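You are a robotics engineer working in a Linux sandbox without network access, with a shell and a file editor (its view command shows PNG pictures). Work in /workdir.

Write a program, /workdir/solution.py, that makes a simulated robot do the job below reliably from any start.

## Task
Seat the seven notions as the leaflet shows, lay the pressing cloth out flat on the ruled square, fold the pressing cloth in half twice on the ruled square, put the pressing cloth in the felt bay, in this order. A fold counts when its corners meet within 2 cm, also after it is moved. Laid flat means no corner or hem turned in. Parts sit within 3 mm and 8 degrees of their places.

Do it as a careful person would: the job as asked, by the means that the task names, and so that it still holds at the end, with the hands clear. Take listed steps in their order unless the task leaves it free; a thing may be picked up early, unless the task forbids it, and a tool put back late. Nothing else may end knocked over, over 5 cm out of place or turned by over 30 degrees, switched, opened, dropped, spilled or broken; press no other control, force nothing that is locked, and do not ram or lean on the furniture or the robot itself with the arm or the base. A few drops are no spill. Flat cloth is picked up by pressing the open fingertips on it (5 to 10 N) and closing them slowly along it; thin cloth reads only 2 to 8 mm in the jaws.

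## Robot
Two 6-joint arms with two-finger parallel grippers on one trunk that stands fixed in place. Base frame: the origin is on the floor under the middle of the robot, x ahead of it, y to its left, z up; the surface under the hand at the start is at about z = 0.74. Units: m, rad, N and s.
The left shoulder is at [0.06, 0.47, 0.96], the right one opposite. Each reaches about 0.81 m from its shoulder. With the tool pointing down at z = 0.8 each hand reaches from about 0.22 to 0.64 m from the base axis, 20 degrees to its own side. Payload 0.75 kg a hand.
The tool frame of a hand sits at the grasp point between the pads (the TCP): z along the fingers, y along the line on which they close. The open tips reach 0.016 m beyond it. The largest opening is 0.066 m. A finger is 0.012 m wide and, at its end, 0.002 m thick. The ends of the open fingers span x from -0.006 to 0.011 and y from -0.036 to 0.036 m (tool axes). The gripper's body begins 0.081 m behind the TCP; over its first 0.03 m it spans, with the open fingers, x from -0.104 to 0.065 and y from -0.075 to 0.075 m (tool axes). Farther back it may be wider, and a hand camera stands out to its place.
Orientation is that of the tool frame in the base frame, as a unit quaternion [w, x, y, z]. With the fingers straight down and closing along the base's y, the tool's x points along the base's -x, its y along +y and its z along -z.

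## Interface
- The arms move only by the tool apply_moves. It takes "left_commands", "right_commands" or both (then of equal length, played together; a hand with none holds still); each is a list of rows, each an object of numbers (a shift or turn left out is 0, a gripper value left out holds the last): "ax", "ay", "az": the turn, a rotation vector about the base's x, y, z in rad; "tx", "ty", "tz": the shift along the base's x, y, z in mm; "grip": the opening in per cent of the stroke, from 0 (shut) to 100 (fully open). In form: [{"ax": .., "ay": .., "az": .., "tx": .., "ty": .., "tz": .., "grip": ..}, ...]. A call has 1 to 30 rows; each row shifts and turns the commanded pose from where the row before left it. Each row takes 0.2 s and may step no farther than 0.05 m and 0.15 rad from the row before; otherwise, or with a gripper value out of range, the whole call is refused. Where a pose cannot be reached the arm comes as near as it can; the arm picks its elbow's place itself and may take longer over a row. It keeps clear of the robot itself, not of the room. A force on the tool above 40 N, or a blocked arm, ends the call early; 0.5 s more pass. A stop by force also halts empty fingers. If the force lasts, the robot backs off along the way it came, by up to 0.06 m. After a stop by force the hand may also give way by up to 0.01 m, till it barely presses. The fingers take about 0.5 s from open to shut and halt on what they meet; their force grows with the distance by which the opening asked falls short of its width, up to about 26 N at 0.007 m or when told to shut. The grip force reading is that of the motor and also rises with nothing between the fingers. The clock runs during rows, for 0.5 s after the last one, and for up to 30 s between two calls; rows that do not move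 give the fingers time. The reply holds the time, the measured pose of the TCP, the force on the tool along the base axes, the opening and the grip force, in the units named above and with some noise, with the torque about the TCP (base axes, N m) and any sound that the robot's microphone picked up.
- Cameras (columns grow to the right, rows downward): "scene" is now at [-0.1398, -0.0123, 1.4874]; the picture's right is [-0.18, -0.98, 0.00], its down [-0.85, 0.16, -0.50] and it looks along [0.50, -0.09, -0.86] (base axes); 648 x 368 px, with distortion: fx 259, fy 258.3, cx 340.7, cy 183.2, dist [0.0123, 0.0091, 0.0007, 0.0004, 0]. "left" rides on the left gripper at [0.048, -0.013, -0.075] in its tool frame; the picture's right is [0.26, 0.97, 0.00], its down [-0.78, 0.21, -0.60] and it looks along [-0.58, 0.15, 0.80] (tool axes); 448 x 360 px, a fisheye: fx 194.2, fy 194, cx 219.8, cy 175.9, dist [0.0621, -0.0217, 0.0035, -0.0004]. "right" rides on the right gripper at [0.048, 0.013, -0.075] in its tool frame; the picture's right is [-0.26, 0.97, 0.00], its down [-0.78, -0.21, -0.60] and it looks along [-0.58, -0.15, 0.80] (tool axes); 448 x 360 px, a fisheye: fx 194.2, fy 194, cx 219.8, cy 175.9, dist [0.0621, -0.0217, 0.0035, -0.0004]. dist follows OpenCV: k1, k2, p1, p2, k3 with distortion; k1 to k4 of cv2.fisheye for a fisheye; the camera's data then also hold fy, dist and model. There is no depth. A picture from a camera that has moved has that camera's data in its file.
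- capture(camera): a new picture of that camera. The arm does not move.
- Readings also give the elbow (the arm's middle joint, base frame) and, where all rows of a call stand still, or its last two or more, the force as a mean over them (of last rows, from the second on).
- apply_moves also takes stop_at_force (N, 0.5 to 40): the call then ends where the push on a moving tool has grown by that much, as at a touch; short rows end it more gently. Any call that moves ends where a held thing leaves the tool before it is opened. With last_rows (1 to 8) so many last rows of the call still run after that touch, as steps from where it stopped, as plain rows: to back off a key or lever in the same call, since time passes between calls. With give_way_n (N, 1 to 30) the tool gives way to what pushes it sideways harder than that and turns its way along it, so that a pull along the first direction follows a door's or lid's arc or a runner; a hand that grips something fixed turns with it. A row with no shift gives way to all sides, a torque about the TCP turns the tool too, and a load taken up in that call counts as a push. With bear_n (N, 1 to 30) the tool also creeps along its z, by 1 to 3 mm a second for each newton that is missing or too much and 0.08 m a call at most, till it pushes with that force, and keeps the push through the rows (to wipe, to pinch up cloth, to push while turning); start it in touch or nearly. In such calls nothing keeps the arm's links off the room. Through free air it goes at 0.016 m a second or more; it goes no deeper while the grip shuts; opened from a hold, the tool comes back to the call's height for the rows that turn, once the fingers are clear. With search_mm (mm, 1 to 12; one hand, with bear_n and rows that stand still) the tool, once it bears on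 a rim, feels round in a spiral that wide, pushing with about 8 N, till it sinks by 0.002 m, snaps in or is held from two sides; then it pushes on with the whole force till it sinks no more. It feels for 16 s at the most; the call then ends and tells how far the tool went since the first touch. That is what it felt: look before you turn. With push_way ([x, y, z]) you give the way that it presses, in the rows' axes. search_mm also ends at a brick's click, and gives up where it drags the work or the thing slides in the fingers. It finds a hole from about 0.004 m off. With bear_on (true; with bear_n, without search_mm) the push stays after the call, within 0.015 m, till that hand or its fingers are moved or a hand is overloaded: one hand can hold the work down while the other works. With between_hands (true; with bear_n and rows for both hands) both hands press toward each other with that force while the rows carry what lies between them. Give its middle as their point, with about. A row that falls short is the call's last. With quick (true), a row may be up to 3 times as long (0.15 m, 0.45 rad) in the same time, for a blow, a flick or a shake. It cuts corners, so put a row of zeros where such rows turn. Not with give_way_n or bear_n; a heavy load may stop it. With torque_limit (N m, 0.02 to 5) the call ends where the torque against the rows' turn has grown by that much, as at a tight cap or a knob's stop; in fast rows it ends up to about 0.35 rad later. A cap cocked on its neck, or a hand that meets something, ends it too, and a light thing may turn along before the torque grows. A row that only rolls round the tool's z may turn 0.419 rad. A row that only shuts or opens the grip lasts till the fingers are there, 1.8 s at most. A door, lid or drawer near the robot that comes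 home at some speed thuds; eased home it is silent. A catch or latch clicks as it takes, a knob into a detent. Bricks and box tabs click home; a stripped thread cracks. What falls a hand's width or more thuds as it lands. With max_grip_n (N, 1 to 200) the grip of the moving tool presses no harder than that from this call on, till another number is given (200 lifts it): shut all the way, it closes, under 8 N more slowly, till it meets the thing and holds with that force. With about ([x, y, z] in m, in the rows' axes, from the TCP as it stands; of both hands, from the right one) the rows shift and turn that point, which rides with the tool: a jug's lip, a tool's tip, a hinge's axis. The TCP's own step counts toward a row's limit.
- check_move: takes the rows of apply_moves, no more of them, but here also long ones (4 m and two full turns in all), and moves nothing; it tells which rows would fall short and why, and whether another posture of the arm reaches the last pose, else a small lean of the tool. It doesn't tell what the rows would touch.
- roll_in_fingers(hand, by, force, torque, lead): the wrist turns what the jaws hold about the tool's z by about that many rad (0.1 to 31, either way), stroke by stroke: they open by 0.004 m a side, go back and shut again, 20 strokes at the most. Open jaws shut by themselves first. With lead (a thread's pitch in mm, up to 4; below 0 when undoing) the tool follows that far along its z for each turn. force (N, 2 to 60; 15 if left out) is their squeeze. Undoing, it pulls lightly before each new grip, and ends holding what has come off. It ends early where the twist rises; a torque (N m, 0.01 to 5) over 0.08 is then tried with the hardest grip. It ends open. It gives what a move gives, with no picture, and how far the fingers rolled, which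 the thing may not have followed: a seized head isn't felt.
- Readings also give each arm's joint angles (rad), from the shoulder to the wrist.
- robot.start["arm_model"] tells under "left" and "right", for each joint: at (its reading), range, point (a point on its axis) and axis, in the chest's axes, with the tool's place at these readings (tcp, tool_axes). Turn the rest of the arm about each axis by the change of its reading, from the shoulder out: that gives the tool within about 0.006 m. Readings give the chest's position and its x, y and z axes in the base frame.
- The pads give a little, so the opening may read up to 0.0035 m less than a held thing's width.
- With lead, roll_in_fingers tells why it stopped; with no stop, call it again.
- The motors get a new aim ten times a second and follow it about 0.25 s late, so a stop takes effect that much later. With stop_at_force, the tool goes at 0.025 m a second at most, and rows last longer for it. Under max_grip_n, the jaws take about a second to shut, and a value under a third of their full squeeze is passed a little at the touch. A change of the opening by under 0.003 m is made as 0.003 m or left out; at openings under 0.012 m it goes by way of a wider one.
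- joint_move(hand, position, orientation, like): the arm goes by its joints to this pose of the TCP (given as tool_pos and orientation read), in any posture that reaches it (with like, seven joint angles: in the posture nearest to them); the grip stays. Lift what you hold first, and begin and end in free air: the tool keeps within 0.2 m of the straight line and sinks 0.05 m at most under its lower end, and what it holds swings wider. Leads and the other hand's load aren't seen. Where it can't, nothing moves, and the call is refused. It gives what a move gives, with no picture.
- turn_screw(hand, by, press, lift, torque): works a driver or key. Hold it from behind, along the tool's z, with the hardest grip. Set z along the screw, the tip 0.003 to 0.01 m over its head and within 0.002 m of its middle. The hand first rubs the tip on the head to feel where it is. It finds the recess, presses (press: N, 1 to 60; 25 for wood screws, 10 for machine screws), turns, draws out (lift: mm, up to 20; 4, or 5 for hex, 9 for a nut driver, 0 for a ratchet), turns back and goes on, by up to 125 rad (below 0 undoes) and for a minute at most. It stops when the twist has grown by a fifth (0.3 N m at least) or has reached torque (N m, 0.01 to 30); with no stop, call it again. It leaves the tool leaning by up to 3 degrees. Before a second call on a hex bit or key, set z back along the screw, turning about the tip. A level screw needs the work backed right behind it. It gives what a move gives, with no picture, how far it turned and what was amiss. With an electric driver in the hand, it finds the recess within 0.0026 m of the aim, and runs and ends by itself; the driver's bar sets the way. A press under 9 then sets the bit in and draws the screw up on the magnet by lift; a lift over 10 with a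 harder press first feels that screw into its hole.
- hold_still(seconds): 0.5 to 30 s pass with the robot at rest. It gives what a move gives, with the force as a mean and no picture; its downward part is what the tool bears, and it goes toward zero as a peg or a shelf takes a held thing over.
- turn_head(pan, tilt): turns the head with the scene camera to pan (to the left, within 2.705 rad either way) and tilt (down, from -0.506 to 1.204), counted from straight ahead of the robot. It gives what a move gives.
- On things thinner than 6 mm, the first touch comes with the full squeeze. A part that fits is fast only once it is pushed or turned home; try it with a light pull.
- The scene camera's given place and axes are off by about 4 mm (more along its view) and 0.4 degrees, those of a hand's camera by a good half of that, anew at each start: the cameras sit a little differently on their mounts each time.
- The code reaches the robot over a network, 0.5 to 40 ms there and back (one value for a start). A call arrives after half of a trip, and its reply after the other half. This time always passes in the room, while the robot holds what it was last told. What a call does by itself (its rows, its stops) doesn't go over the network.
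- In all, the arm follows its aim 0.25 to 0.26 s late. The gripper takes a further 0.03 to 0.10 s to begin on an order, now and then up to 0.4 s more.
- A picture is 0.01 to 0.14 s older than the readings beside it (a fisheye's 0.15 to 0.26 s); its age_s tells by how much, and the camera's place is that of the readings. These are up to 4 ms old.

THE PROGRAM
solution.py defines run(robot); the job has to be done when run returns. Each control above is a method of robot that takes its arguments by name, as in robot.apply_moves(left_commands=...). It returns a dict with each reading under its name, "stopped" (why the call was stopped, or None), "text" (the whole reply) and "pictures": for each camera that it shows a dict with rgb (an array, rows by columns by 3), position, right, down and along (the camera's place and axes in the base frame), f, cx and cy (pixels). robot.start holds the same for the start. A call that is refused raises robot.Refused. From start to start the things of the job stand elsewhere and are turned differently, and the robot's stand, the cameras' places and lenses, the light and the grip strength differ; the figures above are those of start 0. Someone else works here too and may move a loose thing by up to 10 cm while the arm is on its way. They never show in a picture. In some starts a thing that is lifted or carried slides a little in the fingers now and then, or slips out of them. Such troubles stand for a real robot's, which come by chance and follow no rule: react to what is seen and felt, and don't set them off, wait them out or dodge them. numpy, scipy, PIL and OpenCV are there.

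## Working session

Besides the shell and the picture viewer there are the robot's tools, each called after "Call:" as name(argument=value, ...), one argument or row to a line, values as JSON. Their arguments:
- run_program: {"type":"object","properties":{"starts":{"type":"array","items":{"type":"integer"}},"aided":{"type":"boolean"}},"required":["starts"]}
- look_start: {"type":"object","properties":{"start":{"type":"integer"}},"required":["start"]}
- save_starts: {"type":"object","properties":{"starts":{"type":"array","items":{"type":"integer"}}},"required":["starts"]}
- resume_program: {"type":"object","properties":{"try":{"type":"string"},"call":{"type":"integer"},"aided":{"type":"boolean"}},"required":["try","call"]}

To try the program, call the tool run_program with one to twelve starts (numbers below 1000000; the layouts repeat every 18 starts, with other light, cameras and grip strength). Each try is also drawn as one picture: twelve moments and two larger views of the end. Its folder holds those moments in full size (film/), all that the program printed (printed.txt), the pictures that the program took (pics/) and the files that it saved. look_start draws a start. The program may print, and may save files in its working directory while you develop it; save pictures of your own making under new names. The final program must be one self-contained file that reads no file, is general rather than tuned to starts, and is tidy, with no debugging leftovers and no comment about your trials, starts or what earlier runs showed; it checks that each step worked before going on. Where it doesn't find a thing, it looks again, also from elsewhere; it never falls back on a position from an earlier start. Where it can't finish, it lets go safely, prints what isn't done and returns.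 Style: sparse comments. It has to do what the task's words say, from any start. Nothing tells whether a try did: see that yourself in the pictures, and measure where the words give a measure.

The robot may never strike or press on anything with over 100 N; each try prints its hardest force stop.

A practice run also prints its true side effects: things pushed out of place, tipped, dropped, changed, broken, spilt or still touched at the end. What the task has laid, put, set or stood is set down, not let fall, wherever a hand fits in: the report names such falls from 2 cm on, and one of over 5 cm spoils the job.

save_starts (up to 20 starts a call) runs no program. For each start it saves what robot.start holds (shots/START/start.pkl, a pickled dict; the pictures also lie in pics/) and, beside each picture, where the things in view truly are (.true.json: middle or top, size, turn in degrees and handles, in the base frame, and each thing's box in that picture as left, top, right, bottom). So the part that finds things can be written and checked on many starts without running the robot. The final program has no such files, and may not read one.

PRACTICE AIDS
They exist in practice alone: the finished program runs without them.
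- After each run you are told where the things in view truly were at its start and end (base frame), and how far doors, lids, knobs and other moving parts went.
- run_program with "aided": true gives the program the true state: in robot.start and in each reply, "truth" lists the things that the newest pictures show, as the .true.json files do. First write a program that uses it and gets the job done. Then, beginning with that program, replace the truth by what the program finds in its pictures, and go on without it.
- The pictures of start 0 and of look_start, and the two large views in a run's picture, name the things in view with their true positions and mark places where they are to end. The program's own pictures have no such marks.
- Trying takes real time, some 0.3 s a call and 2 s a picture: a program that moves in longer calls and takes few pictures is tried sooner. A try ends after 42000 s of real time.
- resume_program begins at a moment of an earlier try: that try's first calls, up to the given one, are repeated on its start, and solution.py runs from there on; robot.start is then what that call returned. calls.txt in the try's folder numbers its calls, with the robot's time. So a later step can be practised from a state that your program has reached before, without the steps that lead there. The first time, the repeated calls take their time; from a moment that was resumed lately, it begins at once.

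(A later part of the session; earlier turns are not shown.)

Call:
resume_program(
  try="030_start3",
  call=60,
  aided=true,
)

```text
start 3: the program ran to its end; ended at 207 s after 53 calls; force stops 0; side effects: none; picture: runs/031_start3/film.png
truly, at the start (base frame, m): blue cotton reel middle [0.334, 0.115, 0.764], turned -46.0 degrees; red cotton reel middle [0.315, 0.236, 0.764], turned -20.0 degrees; black cotton reel middle [0.345, 0.179, 0.764], turned -22.0 degrees; tailors thimble middle [0.392, 0.263, 0.755], turned -48.0 degrees; round tape measure middle [0.455, 0.065, 0.751], turned -150.0 degrees; little pincushion middle [0.266, 0.125, 0.763], turned 104.0 degrees; chalk pen middle [0.252, 0.062, 0.776], turned -48.0 degrees; pressing cloth middle [0.52, 0.241, 0.756], its own corners [[0.473, 0.346, 0.741], [0.46, 0.2, 0.74], [0.578, 0.187, 0.741], [0.589, 0.336, 0.741]], 30% lying open; ruled square top [0.4, -0.18, 0.74], turned -90.0 degrees; felt bay top [0.475, -0.515, 0.748], turned -90.0 degrees; pink notions tray middle [0.312, 0.165, 0.746], turned -90.0 degrees; leaflet middle [0.701, -0.163, 0.873], turned -93.0 degrees; wooden fitting tray middle [0.41, -0.515, 0.758], turned -90.0 degrees
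truly, at the end (base frame, m): blue cotton reel middle [0.334, 0.115, 0.764], turned -46.0 degrees; red cotton reel middle [0.315, 0.236, 0.764], turned -20.0 degrees; black cotton reel middle [0.345, 0.179, 0.764], turned -22.0 degrees; tailors thimble middle [0.392, 0.263, 0.755], turned -48.0 degrees; round tape measure middle [0.439, 0.031, 0.751], turned 166.0 degrees; little pincushion middle [0.266, 0.125, 0.763], turned 104.0 degrees; chalk pen middle [0.252, 0.062, 0.776], turned -48.0 degrees; pressing cloth middle [0.4, -0.186, 0.743], its own corners [[0.556, -0.044, 0.759], [0.293, -0.066, 0.762], [0.257, -0.333, 0.741], [0.543, -0.314, 0.741]], 91% lying open; ruled square top [0.4, -0.18, 0.74], turned -90.0 degrees; felt bay top [0.475, -0.515, 0.748], turned -90.0 degrees; wooden fitting tray middle [0.41, -0.515, 0.758], turned -90.0 degrees; pink notions tray middle [0.312, 0.165, 0.746], turned -90.0 degrees
== call 12 t 120.0 slid
[((0, 1), 0.24, [131.0, 35.0]), ((0, 0), 0.43, [5.0, 154.0])]
[0. 0. 0.]
23 pinch right [111.  26.   2.] yaw 24 lean 15 drift [-1.  1. 17.] w 0.0017 True
35 pinch left [ -6. 148.   1.] yaw -97 lean 8 drift [ 4. -3. 23.] w 0.0017 True
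took True
== call 35 t 168.1 took
39 hang [[-179, 141, 319], [-217, 131, 70], [-196, -141, 40], [-185, -129, 293]] 0.16 1.059 [0.0017, 0.0017]
41 mid [[-180, 142, 284], [-219, 130, 33], [-193, -142, 6], [-185, -129, 259]] 0.16 1.024 [0.0017, 0.0017]
43 mid [[-91, 140, 239], [-165, 119, 17], [-186, -145, 1], [-93, -132, 215]] 0.35 0.979 [0.0017, 0.0017]
45 mid [[10, 140, 153], [-164, 107, 22], [-201, -154, 1], [7, -133, 129]] 0.65 0.893 [0.0017, 0.0017]
47 mid [[104, 147, 40], [-144, 115, 22], [-174, -156, 1], [108, -133, 20]] 0.89 0.78 [0.0017, 0.0017]
49 mid [[140, 146, 21], [-107, 112, 21], [-143, -154, 1], [142, -133, 0]] 0.89 0.763 [0.0017, 0.0017]
53 laid [[156, 136, 19], [-107, 114, 22], [-143, -153, 1], [143, -134, 1]] 0.91 0.762 [0.0303, 0.0303]
[264.0, 269.0, 287.0, 270.0]
== call 53 t 207.2 laid
```

```bash
cd /workdir && python3 cs.py 031
```

```text
(no output)
```

View /workdir/view/a.png

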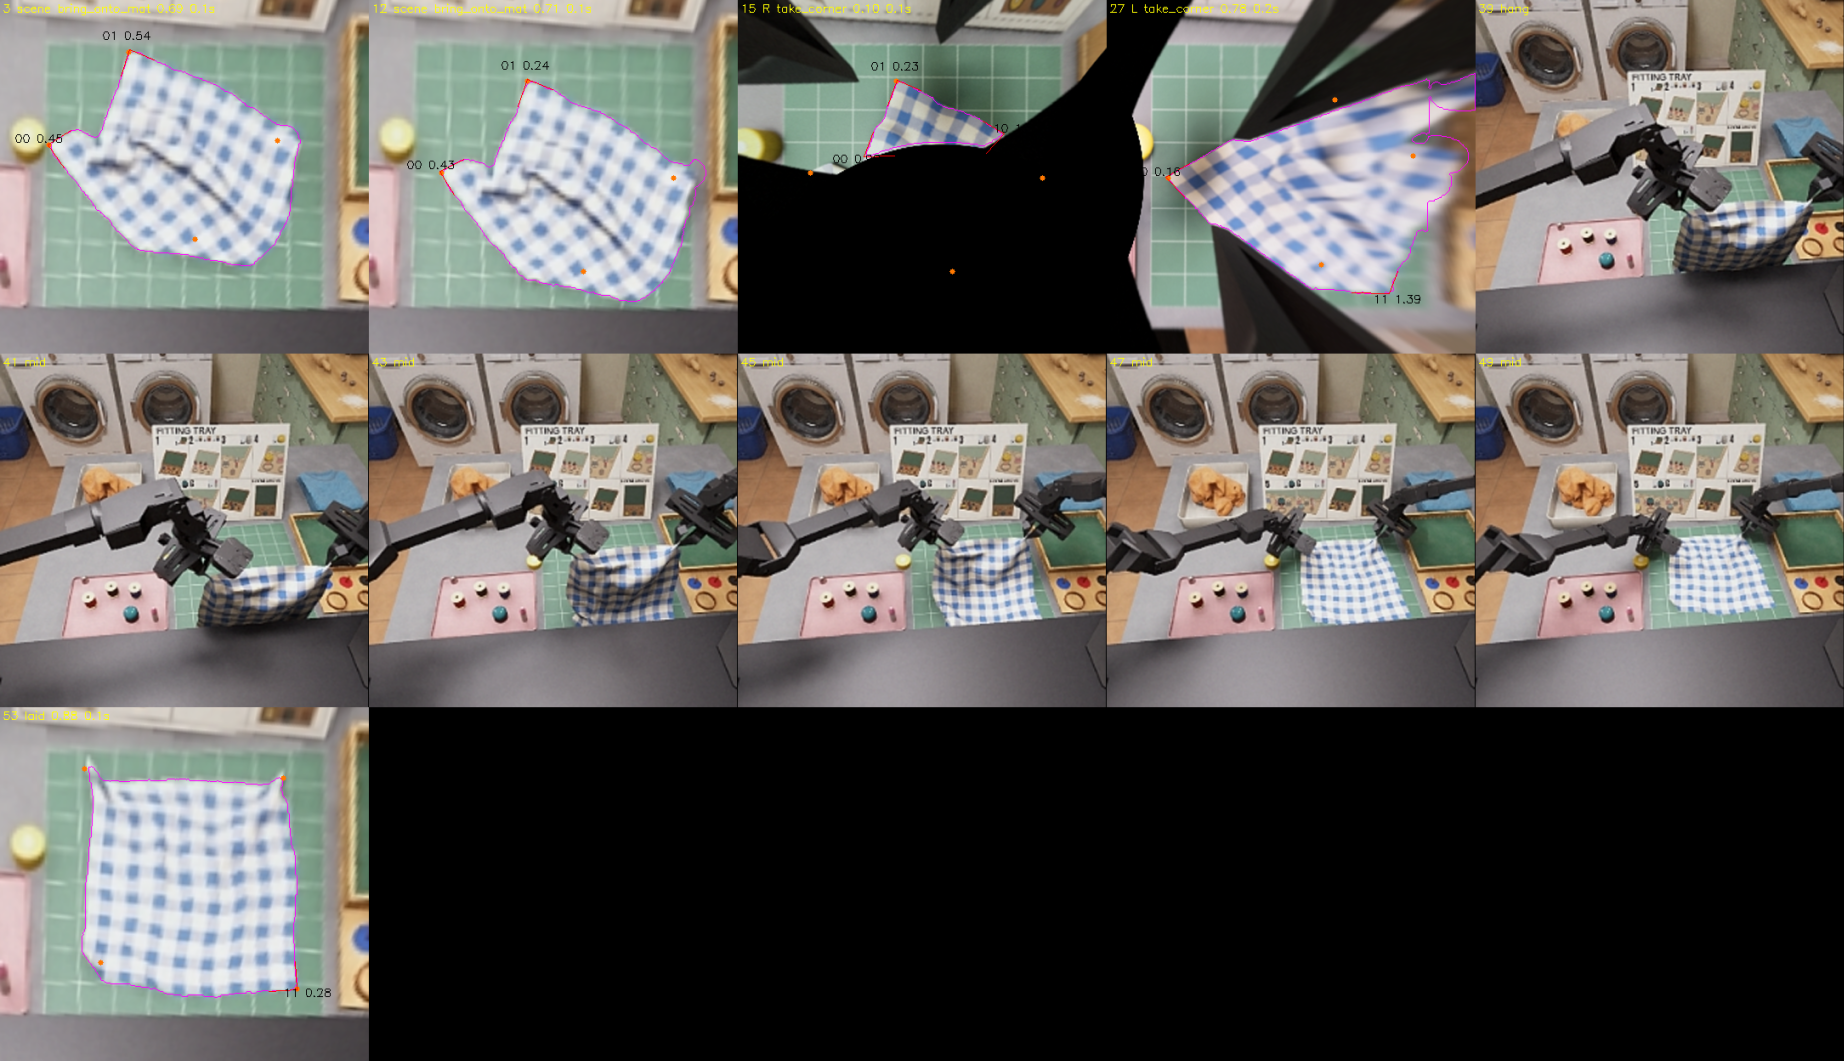

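```bash
cd /workdir && cat > e18.py <<'E'
def body(robot):
    rig,L,R=resume(robot); m=rig.mat
    closeup(rig,L,own(rig,0),'before'); closeup(rig,L,m([-0.13,0.13,0]),'before'); closeup(rig,R,own(rig,3),'before')
    put_finger(rig,R,m([0.06,-0.06,0]))
    c=m([-0.143,0.143,0]); inward=unit([1,-1,0])
    a=c+0.075*inward+UP*0.004; b=c+0.008*inward+UP*0.003
    pose=fingertip(L,a); rig.go(L,[pose.shifted(UP*0.06),pose.shifted(UP*0.02),pose],0.02,width=0.013,within=0.001)
    stroke(rig,L,[a,b],0,0.005); DEV('mid')
    rig.play({L:[fingertip(L,at_height(b,TABLE))]*4},loads=np.array([2,5,6,6])); DEV('mid')
    lift(rig,L,R); closeup(rig,L,c,'swept')
    rig.park(L,R); DEV('laid'); print(sides(rig)); mark(rig,'swept')
    P={a:at_height(own(rig,i),TABLE)+np.array([-0.02,-a.side*0.008,0]) for a,i in ((L,0),(R,3))}
    for a in rig.arms: put_finger(rig,a,P[a])
    DEV('mid')
    rig.play({a:[fingertip(a,P[a]+t*np.array([-0.008,a.side*0.014,0])) for t in np.linspace(0.2,1,5)] for a in rig.arms},loads=6); DEV('mid')
    lift(rig,L,R); closeup(rig,L,own(rig,0),'spread');  closeup(rig,R,own(rig,3),'spread')
    rig.park(L,R); DEV('laid'); print(sides(rig)); mark(rig,'spread')
E
./x.sh e18.py 031
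```

```text
(no output)
```

Call:
resume_program(
  try="031_start3",
  call=113,
  aided=true,
)

```text
start 3: the program ran to its end; ended at 283 s after 50 calls; force stops 0; side effects: none; picture: runs/032_start3/film.png
truly, at the start (base frame, m): blue cotton reel middle [0.334, 0.115, 0.764], turned -46.0 degrees; red cotton reel middle [0.315, 0.236, 0.764], turned -20.0 degrees; black cotton reel middle [0.345, 0.179, 0.764], turned -22.0 degrees; tailors thimble middle [0.392, 0.263, 0.755], turned -48.0 degrees; round tape measure middle [0.455, 0.065, 0.751], turned -150.0 degrees; little pincushion middle [0.266, 0.125, 0.763], turned 104.0 degrees; chalk pen middle [0.252, 0.062, 0.776], turned -48.0 degrees; pressing cloth middle [0.52, 0.241, 0.756], its own corners [[0.473, 0.346, 0.741], [0.46, 0.2, 0.74], [0.578, 0.187, 0.741], [0.589, 0.336, 0.741]], 30% lying open; ruled square top [0.4, -0.18, 0.74], turned -90.0 degrees; felt bay top [0.475, -0.515, 0.748], turned -90.0 degrees; pink notions tray middle [0.312, 0.165, 0.746], turned -90.0 degrees; leaflet middle [0.701, -0.163, 0.873], turned -93.0 degrees; wooden fitting tray middle [0.41, -0.515, 0.758], turned -90.0 degrees
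truly, at the end (base frame, m): blue cotton reel middle [0.334, 0.115, 0.764], turned -46.0 degrees; red cotton reel middle [0.315, 0.236, 0.764], turned -20.0 degrees; black cotton reel middle [0.345, 0.179, 0.764], turned -22.0 degrees; tailors thimble middle [0.392, 0.263, 0.755], turned -48.0 degrees; round tape measure middle [0.439, 0.031, 0.751], turned 166.0 degrees; little pincushion middle [0.266, 0.125, 0.763], turned 104.0 degrees; chalk pen middle [0.252, 0.062, 0.776], turned -48.0 degrees; pressing cloth middle [0.392, -0.179, 0.741], its own corners [[0.548, -0.037, 0.747], [0.261, -0.027, 0.761], [0.241, -0.311, 0.741], [0.535, -0.33, 0.741]], 96% lying open; ruled square top [0.4, -0.18, 0.74], turned -90.0 degrees; felt bay top [0.475, -0.515, 0.748], turned -90.0 degrees; wooden fitting tray middle [0.41, -0.515, 0.758], turned -90.0 degrees; pink notions tray middle [0.312, 0.165, 0.746], turned -90.0 degrees
5 before [156, 136, 19] 0.91
8 before [-107, 114, 22] 0.91
11 before [143, -134, 1] 0.91
21 mid [[145, 154, 7], [-138, 152, 22], [-156, -133, 1], [140, -144, 1]] 0.98 0.762 [0.0129, 0.0]
23 mid [[145, 154, 7], [-138, 152, 22], [-156, -133, 1], [140, -143, 1]] 0.98 0.762 [0.0129, 0.0]
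27 swept [-140, 153, 20] 0.97
29 laid [[144, 151, 11], [-140, 153, 20], [-157, -132, 1], [139, -144, 1]] 0.97 0.76 [0.066, 0.0]
[284.0, 286.0, 296.0, 295.0]
== call 29 t 250.5 swept
38 mid [[144, 151, 7], [-140, 153, 20], [-157, -132, 1], [141, -145, 1]] 0.97 0.76 [0.0, 0.0]
40 mid [[136, 160, 1], [-140, 153, 20], [-157, -131, 1], [137, -146, 1]] 0.95 0.76 [0.0, 0.0]
45 spread [148, 143, 7] 0.96
48 spread [135, -150, 1] 0.96
50 laid [[148, 143, 7], [-139, 153, 21], [-159, -131, 1], [135, -150, 1]] 0.96 0.761 [0.0656, 0.066]
[287.0, 285.0, 295.0, 293.0]
== call 50 t 283.0 spread
```

```bash
cd /workdir && python3 cu.py 032
```

```text
(no output)
```

View /workdir/view/a.png

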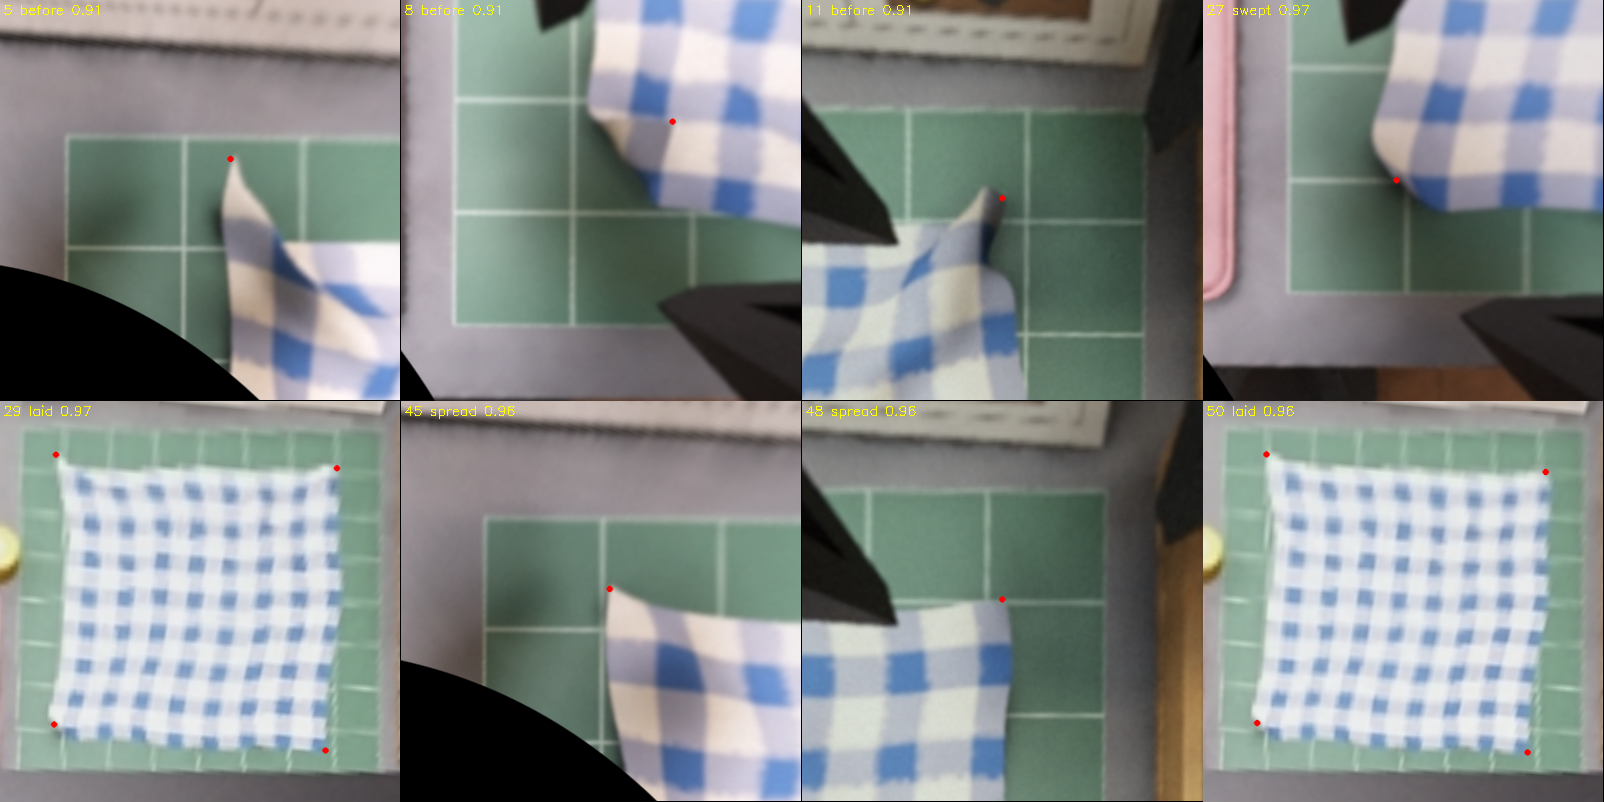

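```bash
cd /workdir && cat > e19.py <<'E'
def turn_out(rig,arm,hinge,inward,size):
    r=max(0.65*size,0.012)
    route=[hinge+inward*(1.3*size+0.012)+UP*0.004]+[hinge+r*np.cos(a)*inward+UP*max(0.004,0.85*r*np.sin(a)) for a in np.radians([20,60,90,120,150])]
    end=hinge-inward*(r+0.002)
    pose=fingertip(arm,route[0]); rig.go(arm,[arm.pose.shifted(UP * np.clip(0.84 - arm.pose.p[2], 0, 0.2)),pose.shifted(UP*0.06),pose.shifted(UP*0.02),pose],0.025,width=0.013,within=0.001)
    stroke(rig,arm,route+[end+UP*0.002],0,0.005)
    rig.play({arm:[fingertip(arm,end)]*4},loads=np.array([2,5,6,6])); DEV('mid')
def body(robot):
    rig,L,R=resume(robot); m=rig.mat
    C=survey(rig).sheet(); print([round(1e3*c.short) for c in C])
    put_finger(rig,R,m([0.06,-0.06,0]))
    closeup(rig,L,C[0].p,'before'); c=ClothMap(look_on_mat(rig,L),m,0.001).square_corner(C[0]); print(c.short)
    turn_out(rig,L,c.p+c.short*c.inward,c.inward,c.short)
    lift(rig,L,R); closeup(rig,L,c.p,'swept'); c=ClothMap(look_on_mat(rig,L),m,0.001).square_corner(C[0]); print(c.short)
    C=survey(rig).sheet(); print([round(1e3*c.short) for c in C]); DEV('laid'); print(sides(rig)); mark(rig,'flat')
    fold(rig,C)
def fold(rig,C,bite=0.03,side=0.012):
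    L,R=rig.arms; m=rig.mat
    near={L:C[0],R:C[1]}; far={L:C[3],R:C[2]}
    poses={}; start={}; end={}
    for a in rig.arms:
        c=near[a]; along=c.hems[1] if a is L else c.hems[0]; hem=c.hems[0] if a is L else c.hems[1]
        start[a]=c.p+along*(bite-0.02)+hem*side
        poses[a]=pinch_pose(a,start[a],bearing(hem),0.04,surroundings(rig),0.15)
        end[a]=far[a].p-along*(bite-0.01)+hem*side
    hover(rig,poses); print(pinch(rig,poses,0.04)); DEV('mid')
    for a in rig.arms: keep('held',rig.look(a))
    def at(a,t,z):
        p=at_height(start[a]+(end[a]-start[a])*t,TABLE+z); R_=tool_axes(yaw_and_lean(poses[a].R)[0],a.lean_to_reach(p+UP*0.012,REACH+0.005))
        return Pose(p-R_@[0,0,TIP],R_)
    for st in ([(0.15,0.055),(0.45,0.11),(0.55,0.11)],[(0.8,0.055)],[(1,0.015),(1,0.008)]):
        rig.move({a:[at(a,*s) for s in st] for a in rig.arms},0.012); DEV('mid')
    rig.let_go(rig.arms,0.04); DEV('mid'); lift(rig,L,R)
    closeup(rig,L,far[L].p,'folded'); closeup(rig,R,far[R].p,'folded')
    rig.park(L,R); DEV('laid'); mark(rig,'folded')
E
./x.sh e19.py 032
```

```text
(no output)
```

Call:
resume_program(
  try="032_start3",
  call=163,
  aided=true,
)

```text
start 3: the program ran to its end; ended at 387 s after 66 calls; force stops 0; side effects: none; picture: runs/033_start3/film.png
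truly, at the start (base frame, m): blue cotton reel middle [0.334, 0.115, 0.764], turned -46.0 degrees; red cotton reel middle [0.315, 0.236, 0.764], turned -20.0 degrees; black cotton reel middle [0.345, 0.179, 0.764], turned -22.0 degrees; tailors thimble middle [0.392, 0.263, 0.755], turned -48.0 degrees; round tape measure middle [0.455, 0.065, 0.751], turned -150.0 degrees; little pincushion middle [0.266, 0.125, 0.763], turned 104.0 degrees; chalk pen middle [0.252, 0.062, 0.776], turned -48.0 degrees; pressing cloth middle [0.52, 0.241, 0.756], its own corners [[0.473, 0.346, 0.741], [0.46, 0.2, 0.74], [0.578, 0.187, 0.741], [0.589, 0.336, 0.741]], 30% lying open; ruled square top [0.4, -0.18, 0.74], turned -90.0 degrees; felt bay top [0.475, -0.515, 0.748], turned -90.0 degrees; pink notions tray middle [0.312, 0.165, 0.746], turned -90.0 degrees; leaflet middle [0.701, -0.163, 0.873], turned -93.0 degrees; wooden fitting tray middle [0.41, -0.515, 0.758], turned -90.0 degrees
truly, at the end (base frame, m): blue cotton reel middle [0.334, 0.115, 0.764], turned -46.0 degrees; red cotton reel middle [0.315, 0.236, 0.764], turned -20.0 degrees; black cotton reel middle [0.345, 0.179, 0.764], turned -22.0 degrees; tailors thimble middle [0.392, 0.263, 0.755], turned -48.0 degrees; round tape measure middle [0.439, 0.031, 0.751], turned 166.0 degrees; little pincushion middle [0.266, 0.125, 0.763], turned 104.0 degrees; chalk pen middle [0.252, 0.062, 0.776], turned -48.0 degrees; pressing cloth middle [0.462, -0.189, 0.743], its own corners [[0.54, -0.041, 0.743], [0.524, -0.032, 0.741], [0.53, -0.329, 0.757], [0.519, -0.34, 0.741]], 51% lying open; ruled square top [0.4, -0.18, 0.74], turned -90.0 degrees; felt bay top [0.475, -0.515, 0.748], turned -90.0 degrees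; wooden fitting tray middle [0.41, -0.515, 0.758], turned -90.0 degrees; pink notions tray middle [0.312, 0.165, 0.746], turned -90.0 degrees
[16, -1, 2, -4]
10 before [-139, 153, 21] 0.96
0.017663028102282357
24 mid [[145, 147, 6], [-145, 168, 0], [-165, -123, 1], [132, -150, 1]] 0.97 0.746 [0.0129, 0.0]
28 swept [-138, 160, 19] 0.96
0.01833446151350008
[17, -2, 5, -8]
34 laid [[145, 147, 6], [-138, 160, 19], [-165, -123, 1], [132, -150, 1]] 0.96 0.759 [0.0656, 0.0]
[283.0, 284.0, 298.0, 297.0]
== call 34 t 324.5 flat
41 pinch left [-135.  155.    1.] yaw -92 lean 0 drift [ 2.  2. 14.] w 0.0014 True
41 pinch right [-150. -108.    1.] yaw 86 lean 0 drift [ 3.  0. 23.] w 0.0017 True
True
42 mid [[144, 138, 5], [-133, 166, 27], [-148, -122, 22], [110, -158, 1]] 0.94 0.777 [0.0014, 0.0017]
48 mid [[144, 138, 5], [-2, 149, 119], [-6, -138, 106], [110, -158, 1]] 0.55 0.861 [0.0014, 0.0017]
50 mid [[144, 138, 5], [64, 149, 68], [58, -145, 51], [110, -158, 1]] 0.51 0.814 [0.0014, 0.0017]
52 mid [[145, 137, 6], [114, 145, 17], [111, -151, 3], [119, -160, 1]] 0.48 0.769 [0.0014, 0.0017]
54 mid [[137, 140, 3], [118, 146, 2], [130, -149, 17], [119, -160, 1]] 0.51 0.759 [0.0401, 0.0398]
60 folded [140, 139, 3] 0.51
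64 folded [119, -160, 1] 0.51
66 laid [[140, 139, 3], [124, 148, 1], [130, -149, 17], [119, -160, 1]] 0.51 0.759 [0.066, 0.066]
== call 66 t 387.4 folded
```

```bash
cd /workdir && python3 cu.py 033 : 3; cp view/a.png view/b.png; python3 zs.py 033 2:7 5; python3 - <<'E'
import cv2
a,b=cv2.imread('/workdir/view/a.png'),cv2.imread('/workdir/view/b.png')
a=cv2.resize(a,None,fx=0.75,fy=0.75)
import sys; sys.path.insert(0,'/workdir')
from mont import montage
import numpy as np
w=max(a.shape[1],b.shape[1])
cv2.imwrite('/workdir/view/a.png',np.vstack([cv2.copyMakeBorder(x,0,0,0,w-x.shape[1],0) for x in (b,a)]))
E
```

```text
(no output)
```

View /workdir/view/a.png

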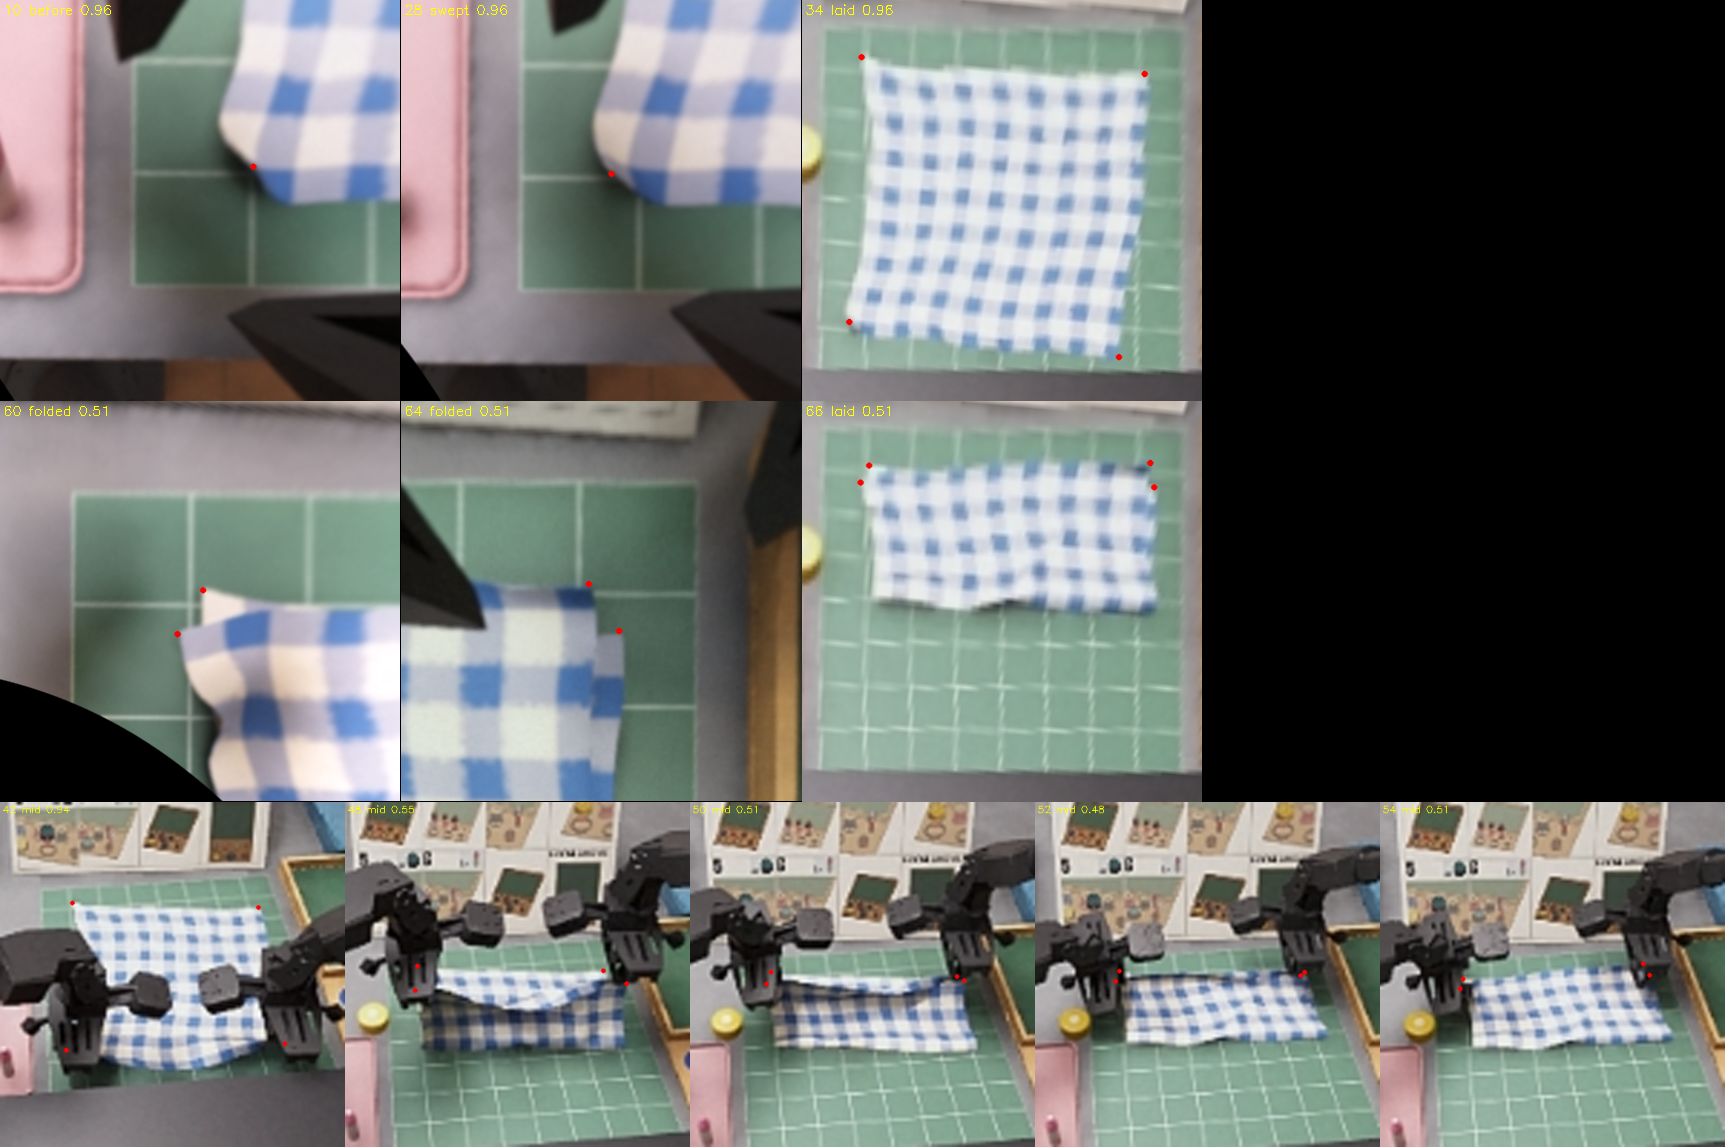

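```bash
cd /workdir && python3 - <<'E'
s=open('e19.py').read()
a=s.index('def body'); b=s.index('def fold')
open('e20.py','w').write(s[:a]+'''def body(robot):
    rig,L,R=resume(robot); m=rig.mat
    for k in range(3):
        lift(rig,L,by=0.03); rig.pause(1); DEV('mid'); rig.pause(10); DEV('mid')
        tip=at_height(own(rig,1),TABLE); inward=unit([1,-1,0])
        turn_out(rig,L,tip+0.01*inward,inward,0.02)
        for j in range(1+k): rig.pause(25)
        DEV('mid')
    lift(rig,L,by=0.03); rig.pause(1); DEV('mid'); rig.pause(10); DEV('mid')
''')
E
./x.sh e20.py 032
```

```text
(no output)
```

Call:
resume_program(
  try="033_start3",
  call=187,
  aided=true,
)

```text
start 3: the program ran to its end; ended at 556 s after 56 calls; force stops 0; side effects: visit cloth is still touched; picture: runs/034_start3/film.png
truly, at the start (base frame, m): blue cotton reel middle [0.334, 0.115, 0.764], turned -46.0 degrees; red cotton reel middle [0.315, 0.236, 0.764], turned -20.0 degrees; black cotton reel middle [0.345, 0.179, 0.764], turned -22.0 degrees; tailors thimble middle [0.392, 0.263, 0.755], turned -48.0 degrees; round tape measure middle [0.455, 0.065, 0.751], turned -150.0 degrees; little pincushion middle [0.266, 0.125, 0.763], turned 104.0 degrees; chalk pen middle [0.252, 0.062, 0.776], turned -48.0 degrees; pressing cloth middle [0.52, 0.241, 0.756], its own corners [[0.473, 0.346, 0.741], [0.46, 0.2, 0.74], [0.578, 0.187, 0.741], [0.589, 0.336, 0.741]], 30% lying open; ruled square top [0.4, -0.18, 0.74], turned -90.0 degrees; felt bay top [0.475, -0.515, 0.748], turned -90.0 degrees; pink notions tray middle [0.312, 0.165, 0.746], turned -90.0 degrees; leaflet middle [0.701, -0.163, 0.873], turned -93.0 degrees; wooden fitting tray middle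 [0.41, -0.515, 0.758], turned -90.0 degrees
truly, at the end (base frame, m): blue cotton reel middle [0.334, 0.115, 0.764], turned -46.0 degrees; red cotton reel middle [0.315, 0.236, 0.764], turned -20.0 degrees; black cotton reel middle [0.345, 0.179, 0.764], turned -22.0 degrees; tailors thimble middle [0.392, 0.263, 0.755], turned -48.0 degrees; round tape measure middle [0.439, 0.031, 0.751], turned 166.0 degrees; little pincushion middle [0.266, 0.125, 0.763], turned 104.0 degrees; chalk pen middle [0.252, 0.062, 0.776], turned -48.0 degrees; pressing cloth middle [0.391, -0.175, 0.741], its own corners [[0.545, -0.035, 0.748], [0.264, -0.017, 0.759], [0.233, -0.297, 0.741], [0.531, -0.33, 0.741]], 95% lying open; ruled square top [0.4, -0.18, 0.74], turned -90.0 degrees; felt bay top [0.475, -0.515, 0.748], turned -90.0 degrees; pink notions tray middle [0.312, 0.165, 0.746], turned -90.0 degrees; leaflet middle [0.701, -0.163, 0.873], turned -93.0 degrees; wooden fitting tray middle [0.41, -0.515, 0.758], turned -90.0 degrees; folded blue t-shirt middle [0.715, -0.566, 0.75], turned -91.0 degrees; folded blue t-shirt middle [0.705, -0.57, 0.771], turned -89.0 degrees
4 mid [[145, 147, 6], [-137, 161, 18], [-165, -122, 1], [133, -150, 1]] 0.96 0.758 [0.0126, 0.0]
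6 mid [[145, 147, 6], [-137, 160, 19], [-165, -122, 1], [133, -150, 1]] 0.96 0.759 [0.0126, 0.0]
18 mid [[148, 146, 7], [-142, 171, 0], [-166, -121, 1], [132, -150, 1]] 0.97 0.747 [0.0126, 0.0]
20 mid [[148, 146, 7], [-142, 171, 0], [-166, -121, 1], [132, -150, 1]] 0.97 0.747 [0.0126, 0.0]
23 mid [[148, 146, 7], [-136, 163, 18], [-166, -121, 1], [132, -150, 1]] 0.97 0.758 [0.0126, 0.0]
25 mid [[148, 146, 7], [-136, 163, 18], [-166, -121, 1], [132, -150, 1]] 0.97 0.758 [0.0126, 0.0]
29 mid [[143, 146, 7], [-143, 171, 0], [-167, -116, 1], [131, -150, 1]] 0.95 0.747 [0.0126, 0.0]
32 mid [[143, 146, 7], [-143, 172, 0], [-167, -116, 1], [131, -150, 1]] 0.95 0.747 [0.0126, 0.0]
35 mid [[143, 146, 7], [-136, 163, 18], [-167, -116, 1], [131, -150, 1]] 0.94 0.758 [0.0126, 0.0]
37 mid [[143, 146, 7], [-136, 163, 18], [-167, -116, 1], [131, -150, 1]] 0.94 0.758 [0.0126, 0.0]
47 mid [[145, 145, 8], [-141, 169, 0], [-167, -117, 1], [131, -150, 1]] 0.95 0.748 [0.0129, 0.0]
51 mid [[145, 145, 8], [-141, 169, 0], [-167, -117, 1], [131, -150, 1]] 0.95 0.748 [0.0129, 0.0]
54 mid [[145, 145, 8], [-136, 163, 19], [-167, -117, 1], [131, -150, 1]] 0.95 0.759 [0.0126, 0.0]
56 mid [[145, 145, 8], [-136, 163, 19], [-167, -117, 1], [131, -150, 1]] 0.95 0.759 [0.0126, 0.0]
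```

```bash
cd /workdir && cat > e21.py <<'E'
def body(robot):
    rig,L,R=resume(robot); m=rig.mat
    C=survey(rig).sheet(); print([(1e3*m.local(c.p)[:2]).round().tolist() for c in C])
    a=(C[1].p+C[2].p)/2; b=(C[0].p+C[3].p)/2; along=unit(b-a); bite=0.03
    start=a+along*(bite-0.02); end=b-along*0.012
    pose=pinch_pose(R,start,bearing(C[2].p-C[1].p),0.04,surroundings(rig),0.1)
    hover(rig,{R:pose}); print(pinch(rig,{R:pose},0.04)); DEV('mid')
    def at(t,z):
        p=at_height(start+(end-start)*t,TABLE+z); R_=tool_axes(yaw_and_lean(pose.R)[0],R.lean_to_reach(p+UP*0.012,REACH+0.005))
        return Pose(p-R_@[0,0,TIP],R_)
    for st in ([(0.15,0.06),(0.45,0.115),(0.55,0.115)],[(0.8,0.065)],[(1,0.02),(1,0.01)]):
        rig.move({R:[at(*s) for s in st]},0.012); DEV('mid')
    rig.let_go([R],0.04); DEV('mid'); lift(rig,R)
    closeup(rig,R,C[3].p,'folded'); rig.park(R); closeup(rig,L,C[0].p,'folded')
    rig.park(L,R); DEV('laid'); mark(rig,'folded')
E
./x.sh e21.py 033
cat > both.sh <<'E'
#!/bin/bash
# both.sh RUN zs-slice
cd /workdir; python3 cu.py $1 : 4; cp view/a.png view/b.png; python3 zs.py $1 ${2:-:} 5; python3 - <<'P'
import cv2, numpy as np
a,b=cv2.imread('/workdir/view/a.png'),cv2.imread('/workdir/view/b.png')
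a=cv2.resize(a,None,fx=0.7,fy=0.7); w=max(a.shape[1],b.shape[1])
cv2.imwrite('/workdir/view/a.png',np.vstack([cv2.copyMakeBorder(x,0,0,0,w-x.shape[1],0) for x in (a,b)]))
P
E
chmod +x both.sh
```

```text
(no output)
```

Call:
resume_program(
  try="033_start3",
  call=229,
  aided=true,
)

```text
start 3: the program ran to its end; ended at 447 s after 31 calls; force stops 0; side effects: none; picture: runs/035_start3/film.png
truly, at the start (base frame, m): blue cotton reel middle [0.334, 0.115, 0.764], turned -46.0 degrees; red cotton reel middle [0.315, 0.236, 0.764], turned -20.0 degrees; black cotton reel middle [0.345, 0.179, 0.764], turned -22.0 degrees; tailors thimble middle [0.392, 0.263, 0.755], turned -48.0 degrees; round tape measure middle [0.455, 0.065, 0.751], turned -150.0 degrees; little pincushion middle [0.266, 0.125, 0.763], turned 104.0 degrees; chalk pen middle [0.252, 0.062, 0.776], turned -48.0 degrees; pressing cloth middle [0.52, 0.241, 0.756], its own corners [[0.473, 0.346, 0.741], [0.46, 0.2, 0.74], [0.578, 0.187, 0.741], [0.589, 0.336, 0.741]], 30% lying open; ruled square top [0.4, -0.18, 0.74], turned -90.0 degrees; felt bay top [0.475, -0.515, 0.748], turned -90.0 degrees; pink notions tray middle [0.312, 0.165, 0.746], turned -90.0 degrees; leaflet middle [0.701, -0.163, 0.873], turned -93.0 degrees; wooden fitting tray middle [0.41, -0.515, 0.758], turned -90.0 degrees
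truly, at the end (base frame, m): blue cotton reel middle [0.334, 0.115, 0.764], turned -46.0 degrees; red cotton reel middle [0.315, 0.236, 0.764], turned -20.0 degrees; black cotton reel middle [0.345, 0.179, 0.764], turned -22.0 degrees; tailors thimble middle [0.392, 0.263, 0.755], turned -48.0 degrees; round tape measure middle [0.439, 0.031, 0.751], turned 166.0 degrees; little pincushion middle [0.266, 0.125, 0.763], turned 104.0 degrees; chalk pen middle [0.252, 0.062, 0.776], turned -48.0 degrees; pressing cloth middle [0.462, -0.115, 0.746], its own corners [[0.537, -0.056, 0.742], [0.528, -0.053, 0.741], [0.526, -0.02, 0.741], [0.506, -0.039, 0.756]], 27% lying open; ruled square top [0.4, -0.18, 0.74], turned -90.0 degrees; felt bay top [0.475, -0.515, 0.748], turned -90.0 degrees; wooden fitting tray middle [0.41, -0.515, 0.758], turned -90.0 degrees; pink notions tray middle [0.312, 0.165, 0.746], turned -90.0 degrees
[[-4.0, 128.0], [-14.0, -153.0], [144.0, -164.0], [134.0, 143.0]]
10 pinch right [  66. -149.    1.] yaw -4 lean 0 drift [ 2. -2. 18.] w 0.002 True
True
11 mid [[137, 121, 4], [124, 124, 2], [131, -170, 25], [105, -171, 15]] 0.49 0.774 [0.066, 0.002]
13 mid [[137, 121, 4], [124, 124, 2], [109, 45, 112], [113, 1, 118]] 0.29 0.867 [0.066, 0.002]
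15 mid [[137, 121, 4], [124, 124, 2], [107, 107, 51], [112, 66, 65]] 0.26 0.817 [0.066, 0.002]
17 mid [[137, 125, 2], [127, 128, 2], [116, 159, 1], [105, 134, 21]] 0.25 0.778 [0.066, 0.002]
19 mid [[137, 124, 2], [128, 127, 1], [122, 160, 1], [105, 140, 18]] 0.26 0.775 [0.066, 0.0398]
24 folded [128, 127, 1] 0.27
29 folded [106, 141, 16] 0.27
31 laid [[137, 124, 2], [128, 127, 1], [126, 160, 1], [106, 141, 16]] 0.27 0.775 [0.066, 0.066]
== call 31 t 447.2 folded
```

```bash
cd /workdir && ./both.sh 035 0:5
```

```text
(no output)
```

View /workdir/view/a.png

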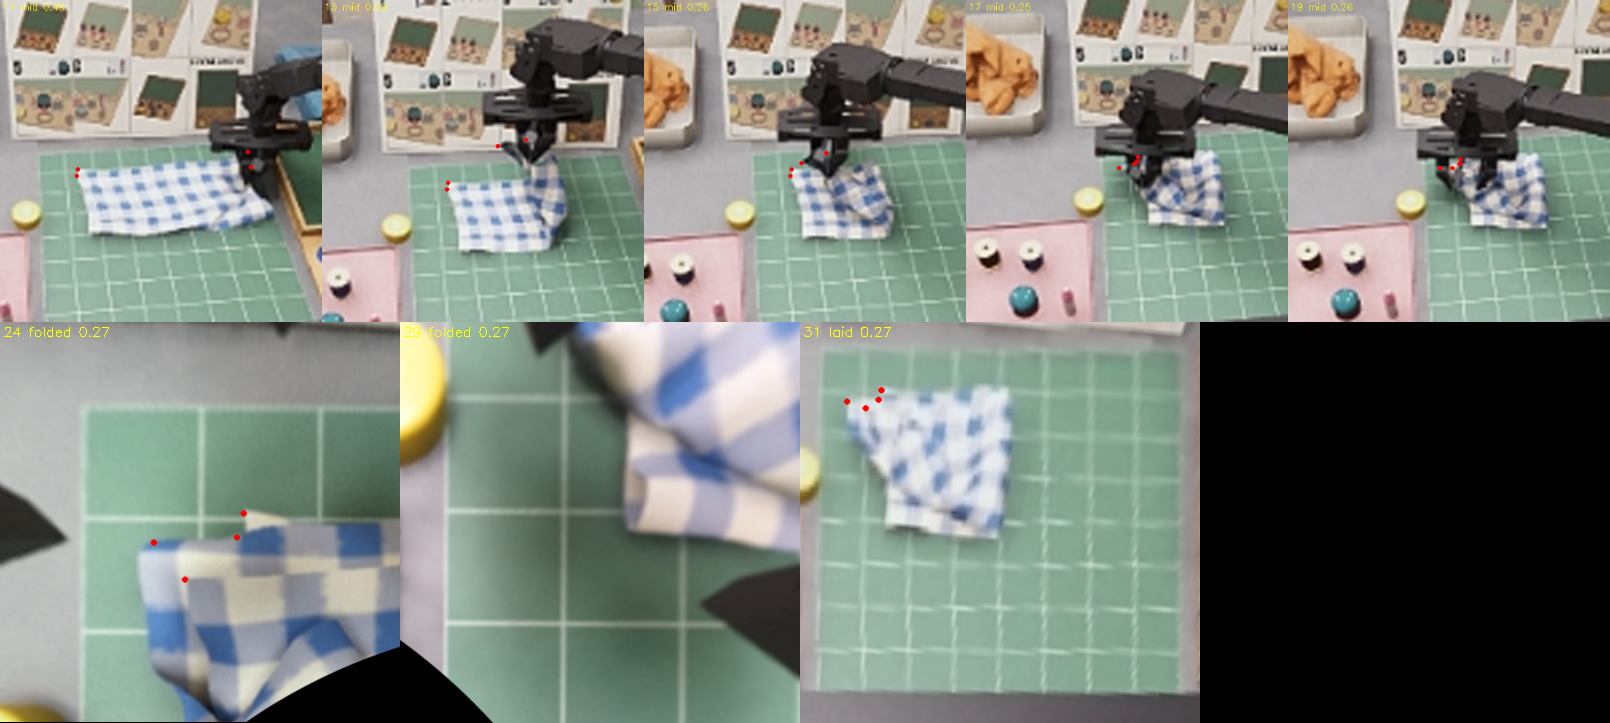

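```bash
cd /workdir && cat > e22.py <<'E'
def swing(rig,arm,C,goal,angle,spot):
    m=rig.mat; centre=np.mean([c.p for c in C],0)
    n=26; yaw0=arm.outward(spot)+0.7
    P=[]
    for t in np.linspace(0,1,n):
        p=centre+(goal-centre)*t+turn(UP*angle*t)@(spot-centre)
        R_=tool_axes(yaw0+angle*t); P.append(Pose(p-R_@[0.001,0,TIP],R_))
    rig.go(arm,[P[0].shifted(UP*0.08),P[0].shifted(UP*0.03)],width=0.025,within=0.003)
    rig.play({arm:[P[0].shifted(UP*z) for z in (0.022,0.012,0.005,0.001,0,0)]},loads=np.array([0,0,0,0,0.5,1])*6)
    rig.play({arm:P[1:]},loads=6); DEV('mid'); lift(rig,arm)
def fold(rig,C,bite=0.03,side=0.012,lean=0.56):
    L,R=rig.arms; m=rig.mat
    near={L:C[0],R:C[1]}; far={L:C[3],R:C[2]}
    poses={}; start={}; end={}; al={}; hm={}
    for a in rig.arms:
        c=near[a]; along=al[a]=c.hems[1] if a is L else c.hems[0]; hem=hm[a]=c.hems[0] if a is L else c.hems[1]
        start[a]=c.p+along*(bite-0.02)+hem*side
        poses[a]=touching(start[a],bearing(hem),lean)
    print('gap',clearance(poses[L],0.04,[Solid(poses[R],*BODY)]),[clearance(p,0.04,[PLATFORM]) for p in poses.values()])
    hover(rig,poses); print(pinch(rig,poses,0.04)); DEV('mid')
    for a in rig.arms: keep('held',rig.look(a))
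    T=own(rig); end[R]=at_height((T[0]+T[1])/2,TABLE)-al[R]*0.02+hm[R]*side
    end[L]=end[R]+start[L]-start[R]
    def at(a,t,z):
        p=at_height(start[a]+(end[a]-start[a])*t,TABLE+z); need=a.lean_to_reach(p+UP*0.012,REACH+0.005)
        ln=lean*hm[a][:2]
        for k in np.linspace(0,1,11):
            l=ln+k*(unit(heading(a.outward(p))[:2])*max(lean,length(need))-ln); R_=tool_axes(bearing(hm[a]),l); P=Pose(p-R_@[0,0,TIP],R_)
            if a.reaches(P): break
        return P
    for st in ([(0.15,0.055),(0.45,0.11),(0.55,0.11)],[(0.8,0.06)],[(1,0.022),(1,0.015)]):
        print('gap',clearance(at(L,*st[-1]),0.04,[Solid(at(R,*st[-1]),*BODY)]))
        rig.move({a:[at(a,*s) for s in st] for a in rig.arms},0.012); DEV('mid')
    rig.let_go(rig.arms,0.04); DEV('mid'); lift(rig,L,R); rig.park(R)
    closeup(rig,L,far[L].p,'folded'); rig.park(L); closeup(rig,R,far[R].p,'folded')
    rig.park(L,R); DEV('laid'); mark(rig,'folded')
def body(robot):
    rig,L,R=resume(robot); m=rig.mat
    C=survey(rig).sheet()
    swing(rig,R,C,m([0.02,0.085,0]),-np.pi/2,C[1].p+0.04*C[1].hems[1]+0.04*C[1].hems[0])
    C=survey(rig).sheet(); DEV('laid'); mark(rig,'turned'); print([(1e3*m.local(c.p)[:2]).round().tolist() for c in C])
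    fold(rig,C)
E
./x.sh e22.py 033
```

```text
(no output)
```

Call:
resume_program(
  try="033_start3",
  call=229,
  aided=true,
)

```text
start 3: the program ran to its end; ended at 410 s after 14 calls; force stops 0; side effects: none; picture: runs/036_start3/film.png
truly, at the start (base frame, m): blue cotton reel middle [0.334, 0.115, 0.764], turned -46.0 degrees; red cotton reel middle [0.315, 0.236, 0.764], turned -20.0 degrees; black cotton reel middle [0.345, 0.179, 0.764], turned -22.0 degrees; tailors thimble middle [0.392, 0.263, 0.755], turned -48.0 degrees; round tape measure middle [0.455, 0.065, 0.751], turned -150.0 degrees; little pincushion middle [0.266, 0.125, 0.763], turned 104.0 degrees; chalk pen middle [0.252, 0.062, 0.776], turned -48.0 degrees; pressing cloth middle [0.52, 0.241, 0.756], its own corners [[0.473, 0.346, 0.741], [0.46, 0.2, 0.74], [0.578, 0.187, 0.741], [0.589, 0.336, 0.741]], 30% lying open; ruled square top [0.4, -0.18, 0.74], turned -90.0 degrees; felt bay top [0.475, -0.515, 0.748], turned -90.0 degrees; pink notions tray middle [0.312, 0.165, 0.746], turned -90.0 degrees; leaflet middle [0.701, -0.163, 0.873], turned -93.0 degrees; wooden fitting tray middle [0.41, -0.515, 0.758], turned -90.0 degrees
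truly, at the end (base frame, m): blue cotton reel middle [0.334, 0.115, 0.764], turned -46.0 degrees; red cotton reel middle [0.315, 0.236, 0.764], turned -20.0 degrees; black cotton reel middle [0.345, 0.179, 0.764], turned -22.0 degrees; tailors thimble middle [0.392, 0.263, 0.755], turned -48.0 degrees; round tape measure middle [0.439, 0.031, 0.751], turned 166.0 degrees; little pincushion middle [0.266, 0.125, 0.763], turned 104.0 degrees; chalk pen middle [0.252, 0.062, 0.776], turned -48.0 degrees; pressing cloth middle [0.416, -0.077, 0.744], its own corners [[0.577, -0.107, 0.743], [0.579, -0.09, 0.741], [0.296, -0.173, 0.757], [0.281, -0.159, 0.741]], 50% lying open; ruled square top [0.4, -0.18, 0.74], turned -90.0 degrees; felt bay top [0.475, -0.515, 0.748], turned -90.0 degrees; wooden fitting tray middle [0.41, -0.515, 0.758], turned -90.0 degrees; pink notions tray middle [0.312, 0.165, 0.746], turned -90.0 degrees
9 mid [[177, 74, 3], [179, 91, 1], [-104, 10, 18], [-118, 23, 1]] 0.48 0.772 [0.066, 0.0241]
14 laid [[177, 73, 3], [179, 90, 1], [-104, 7, 17], [-119, 21, 1]] 0.5 0.771 [0.066, 0.0248]
== call 14 t 409.5 turned
Traceback (most recent call last):
  File "solution.py", line 1100, in devrun
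    try: body(SPY)
         ~~~~^^^^^
  File "solution.py", line 1205, in body
    C=survey(rig).sheet(); DEV('laid'); mark(rig,'turned'); print([(1e3*m.local(c.p)[:2]).round().tolist() for c in C])
                                                                                                                    ^
TypeError: 'NoneType' object is not iterable
```

```bash
cd /workdir && ./both.sh 036 2:7
```

```text
Traceback (most recent call last):
  File "/workdir/zs.py", line 12, in <module>
    show('a',montage(ims,int(sys.argv[3]) if len(sys.argv)>3 else 4,1.0))
             ~~~~~~~^^^^^^^^^^^^^^^^^^^^^^^^^^^^^^^^^^^^^^^^^^^^^^^^^^^^
  File "/workdir/mont.py", line 3, in montage
    h=max(i.shape[0] for i in ims); w=max(i.shape[1] for i in ims)
ValueError: max() iterable argument is empty
```

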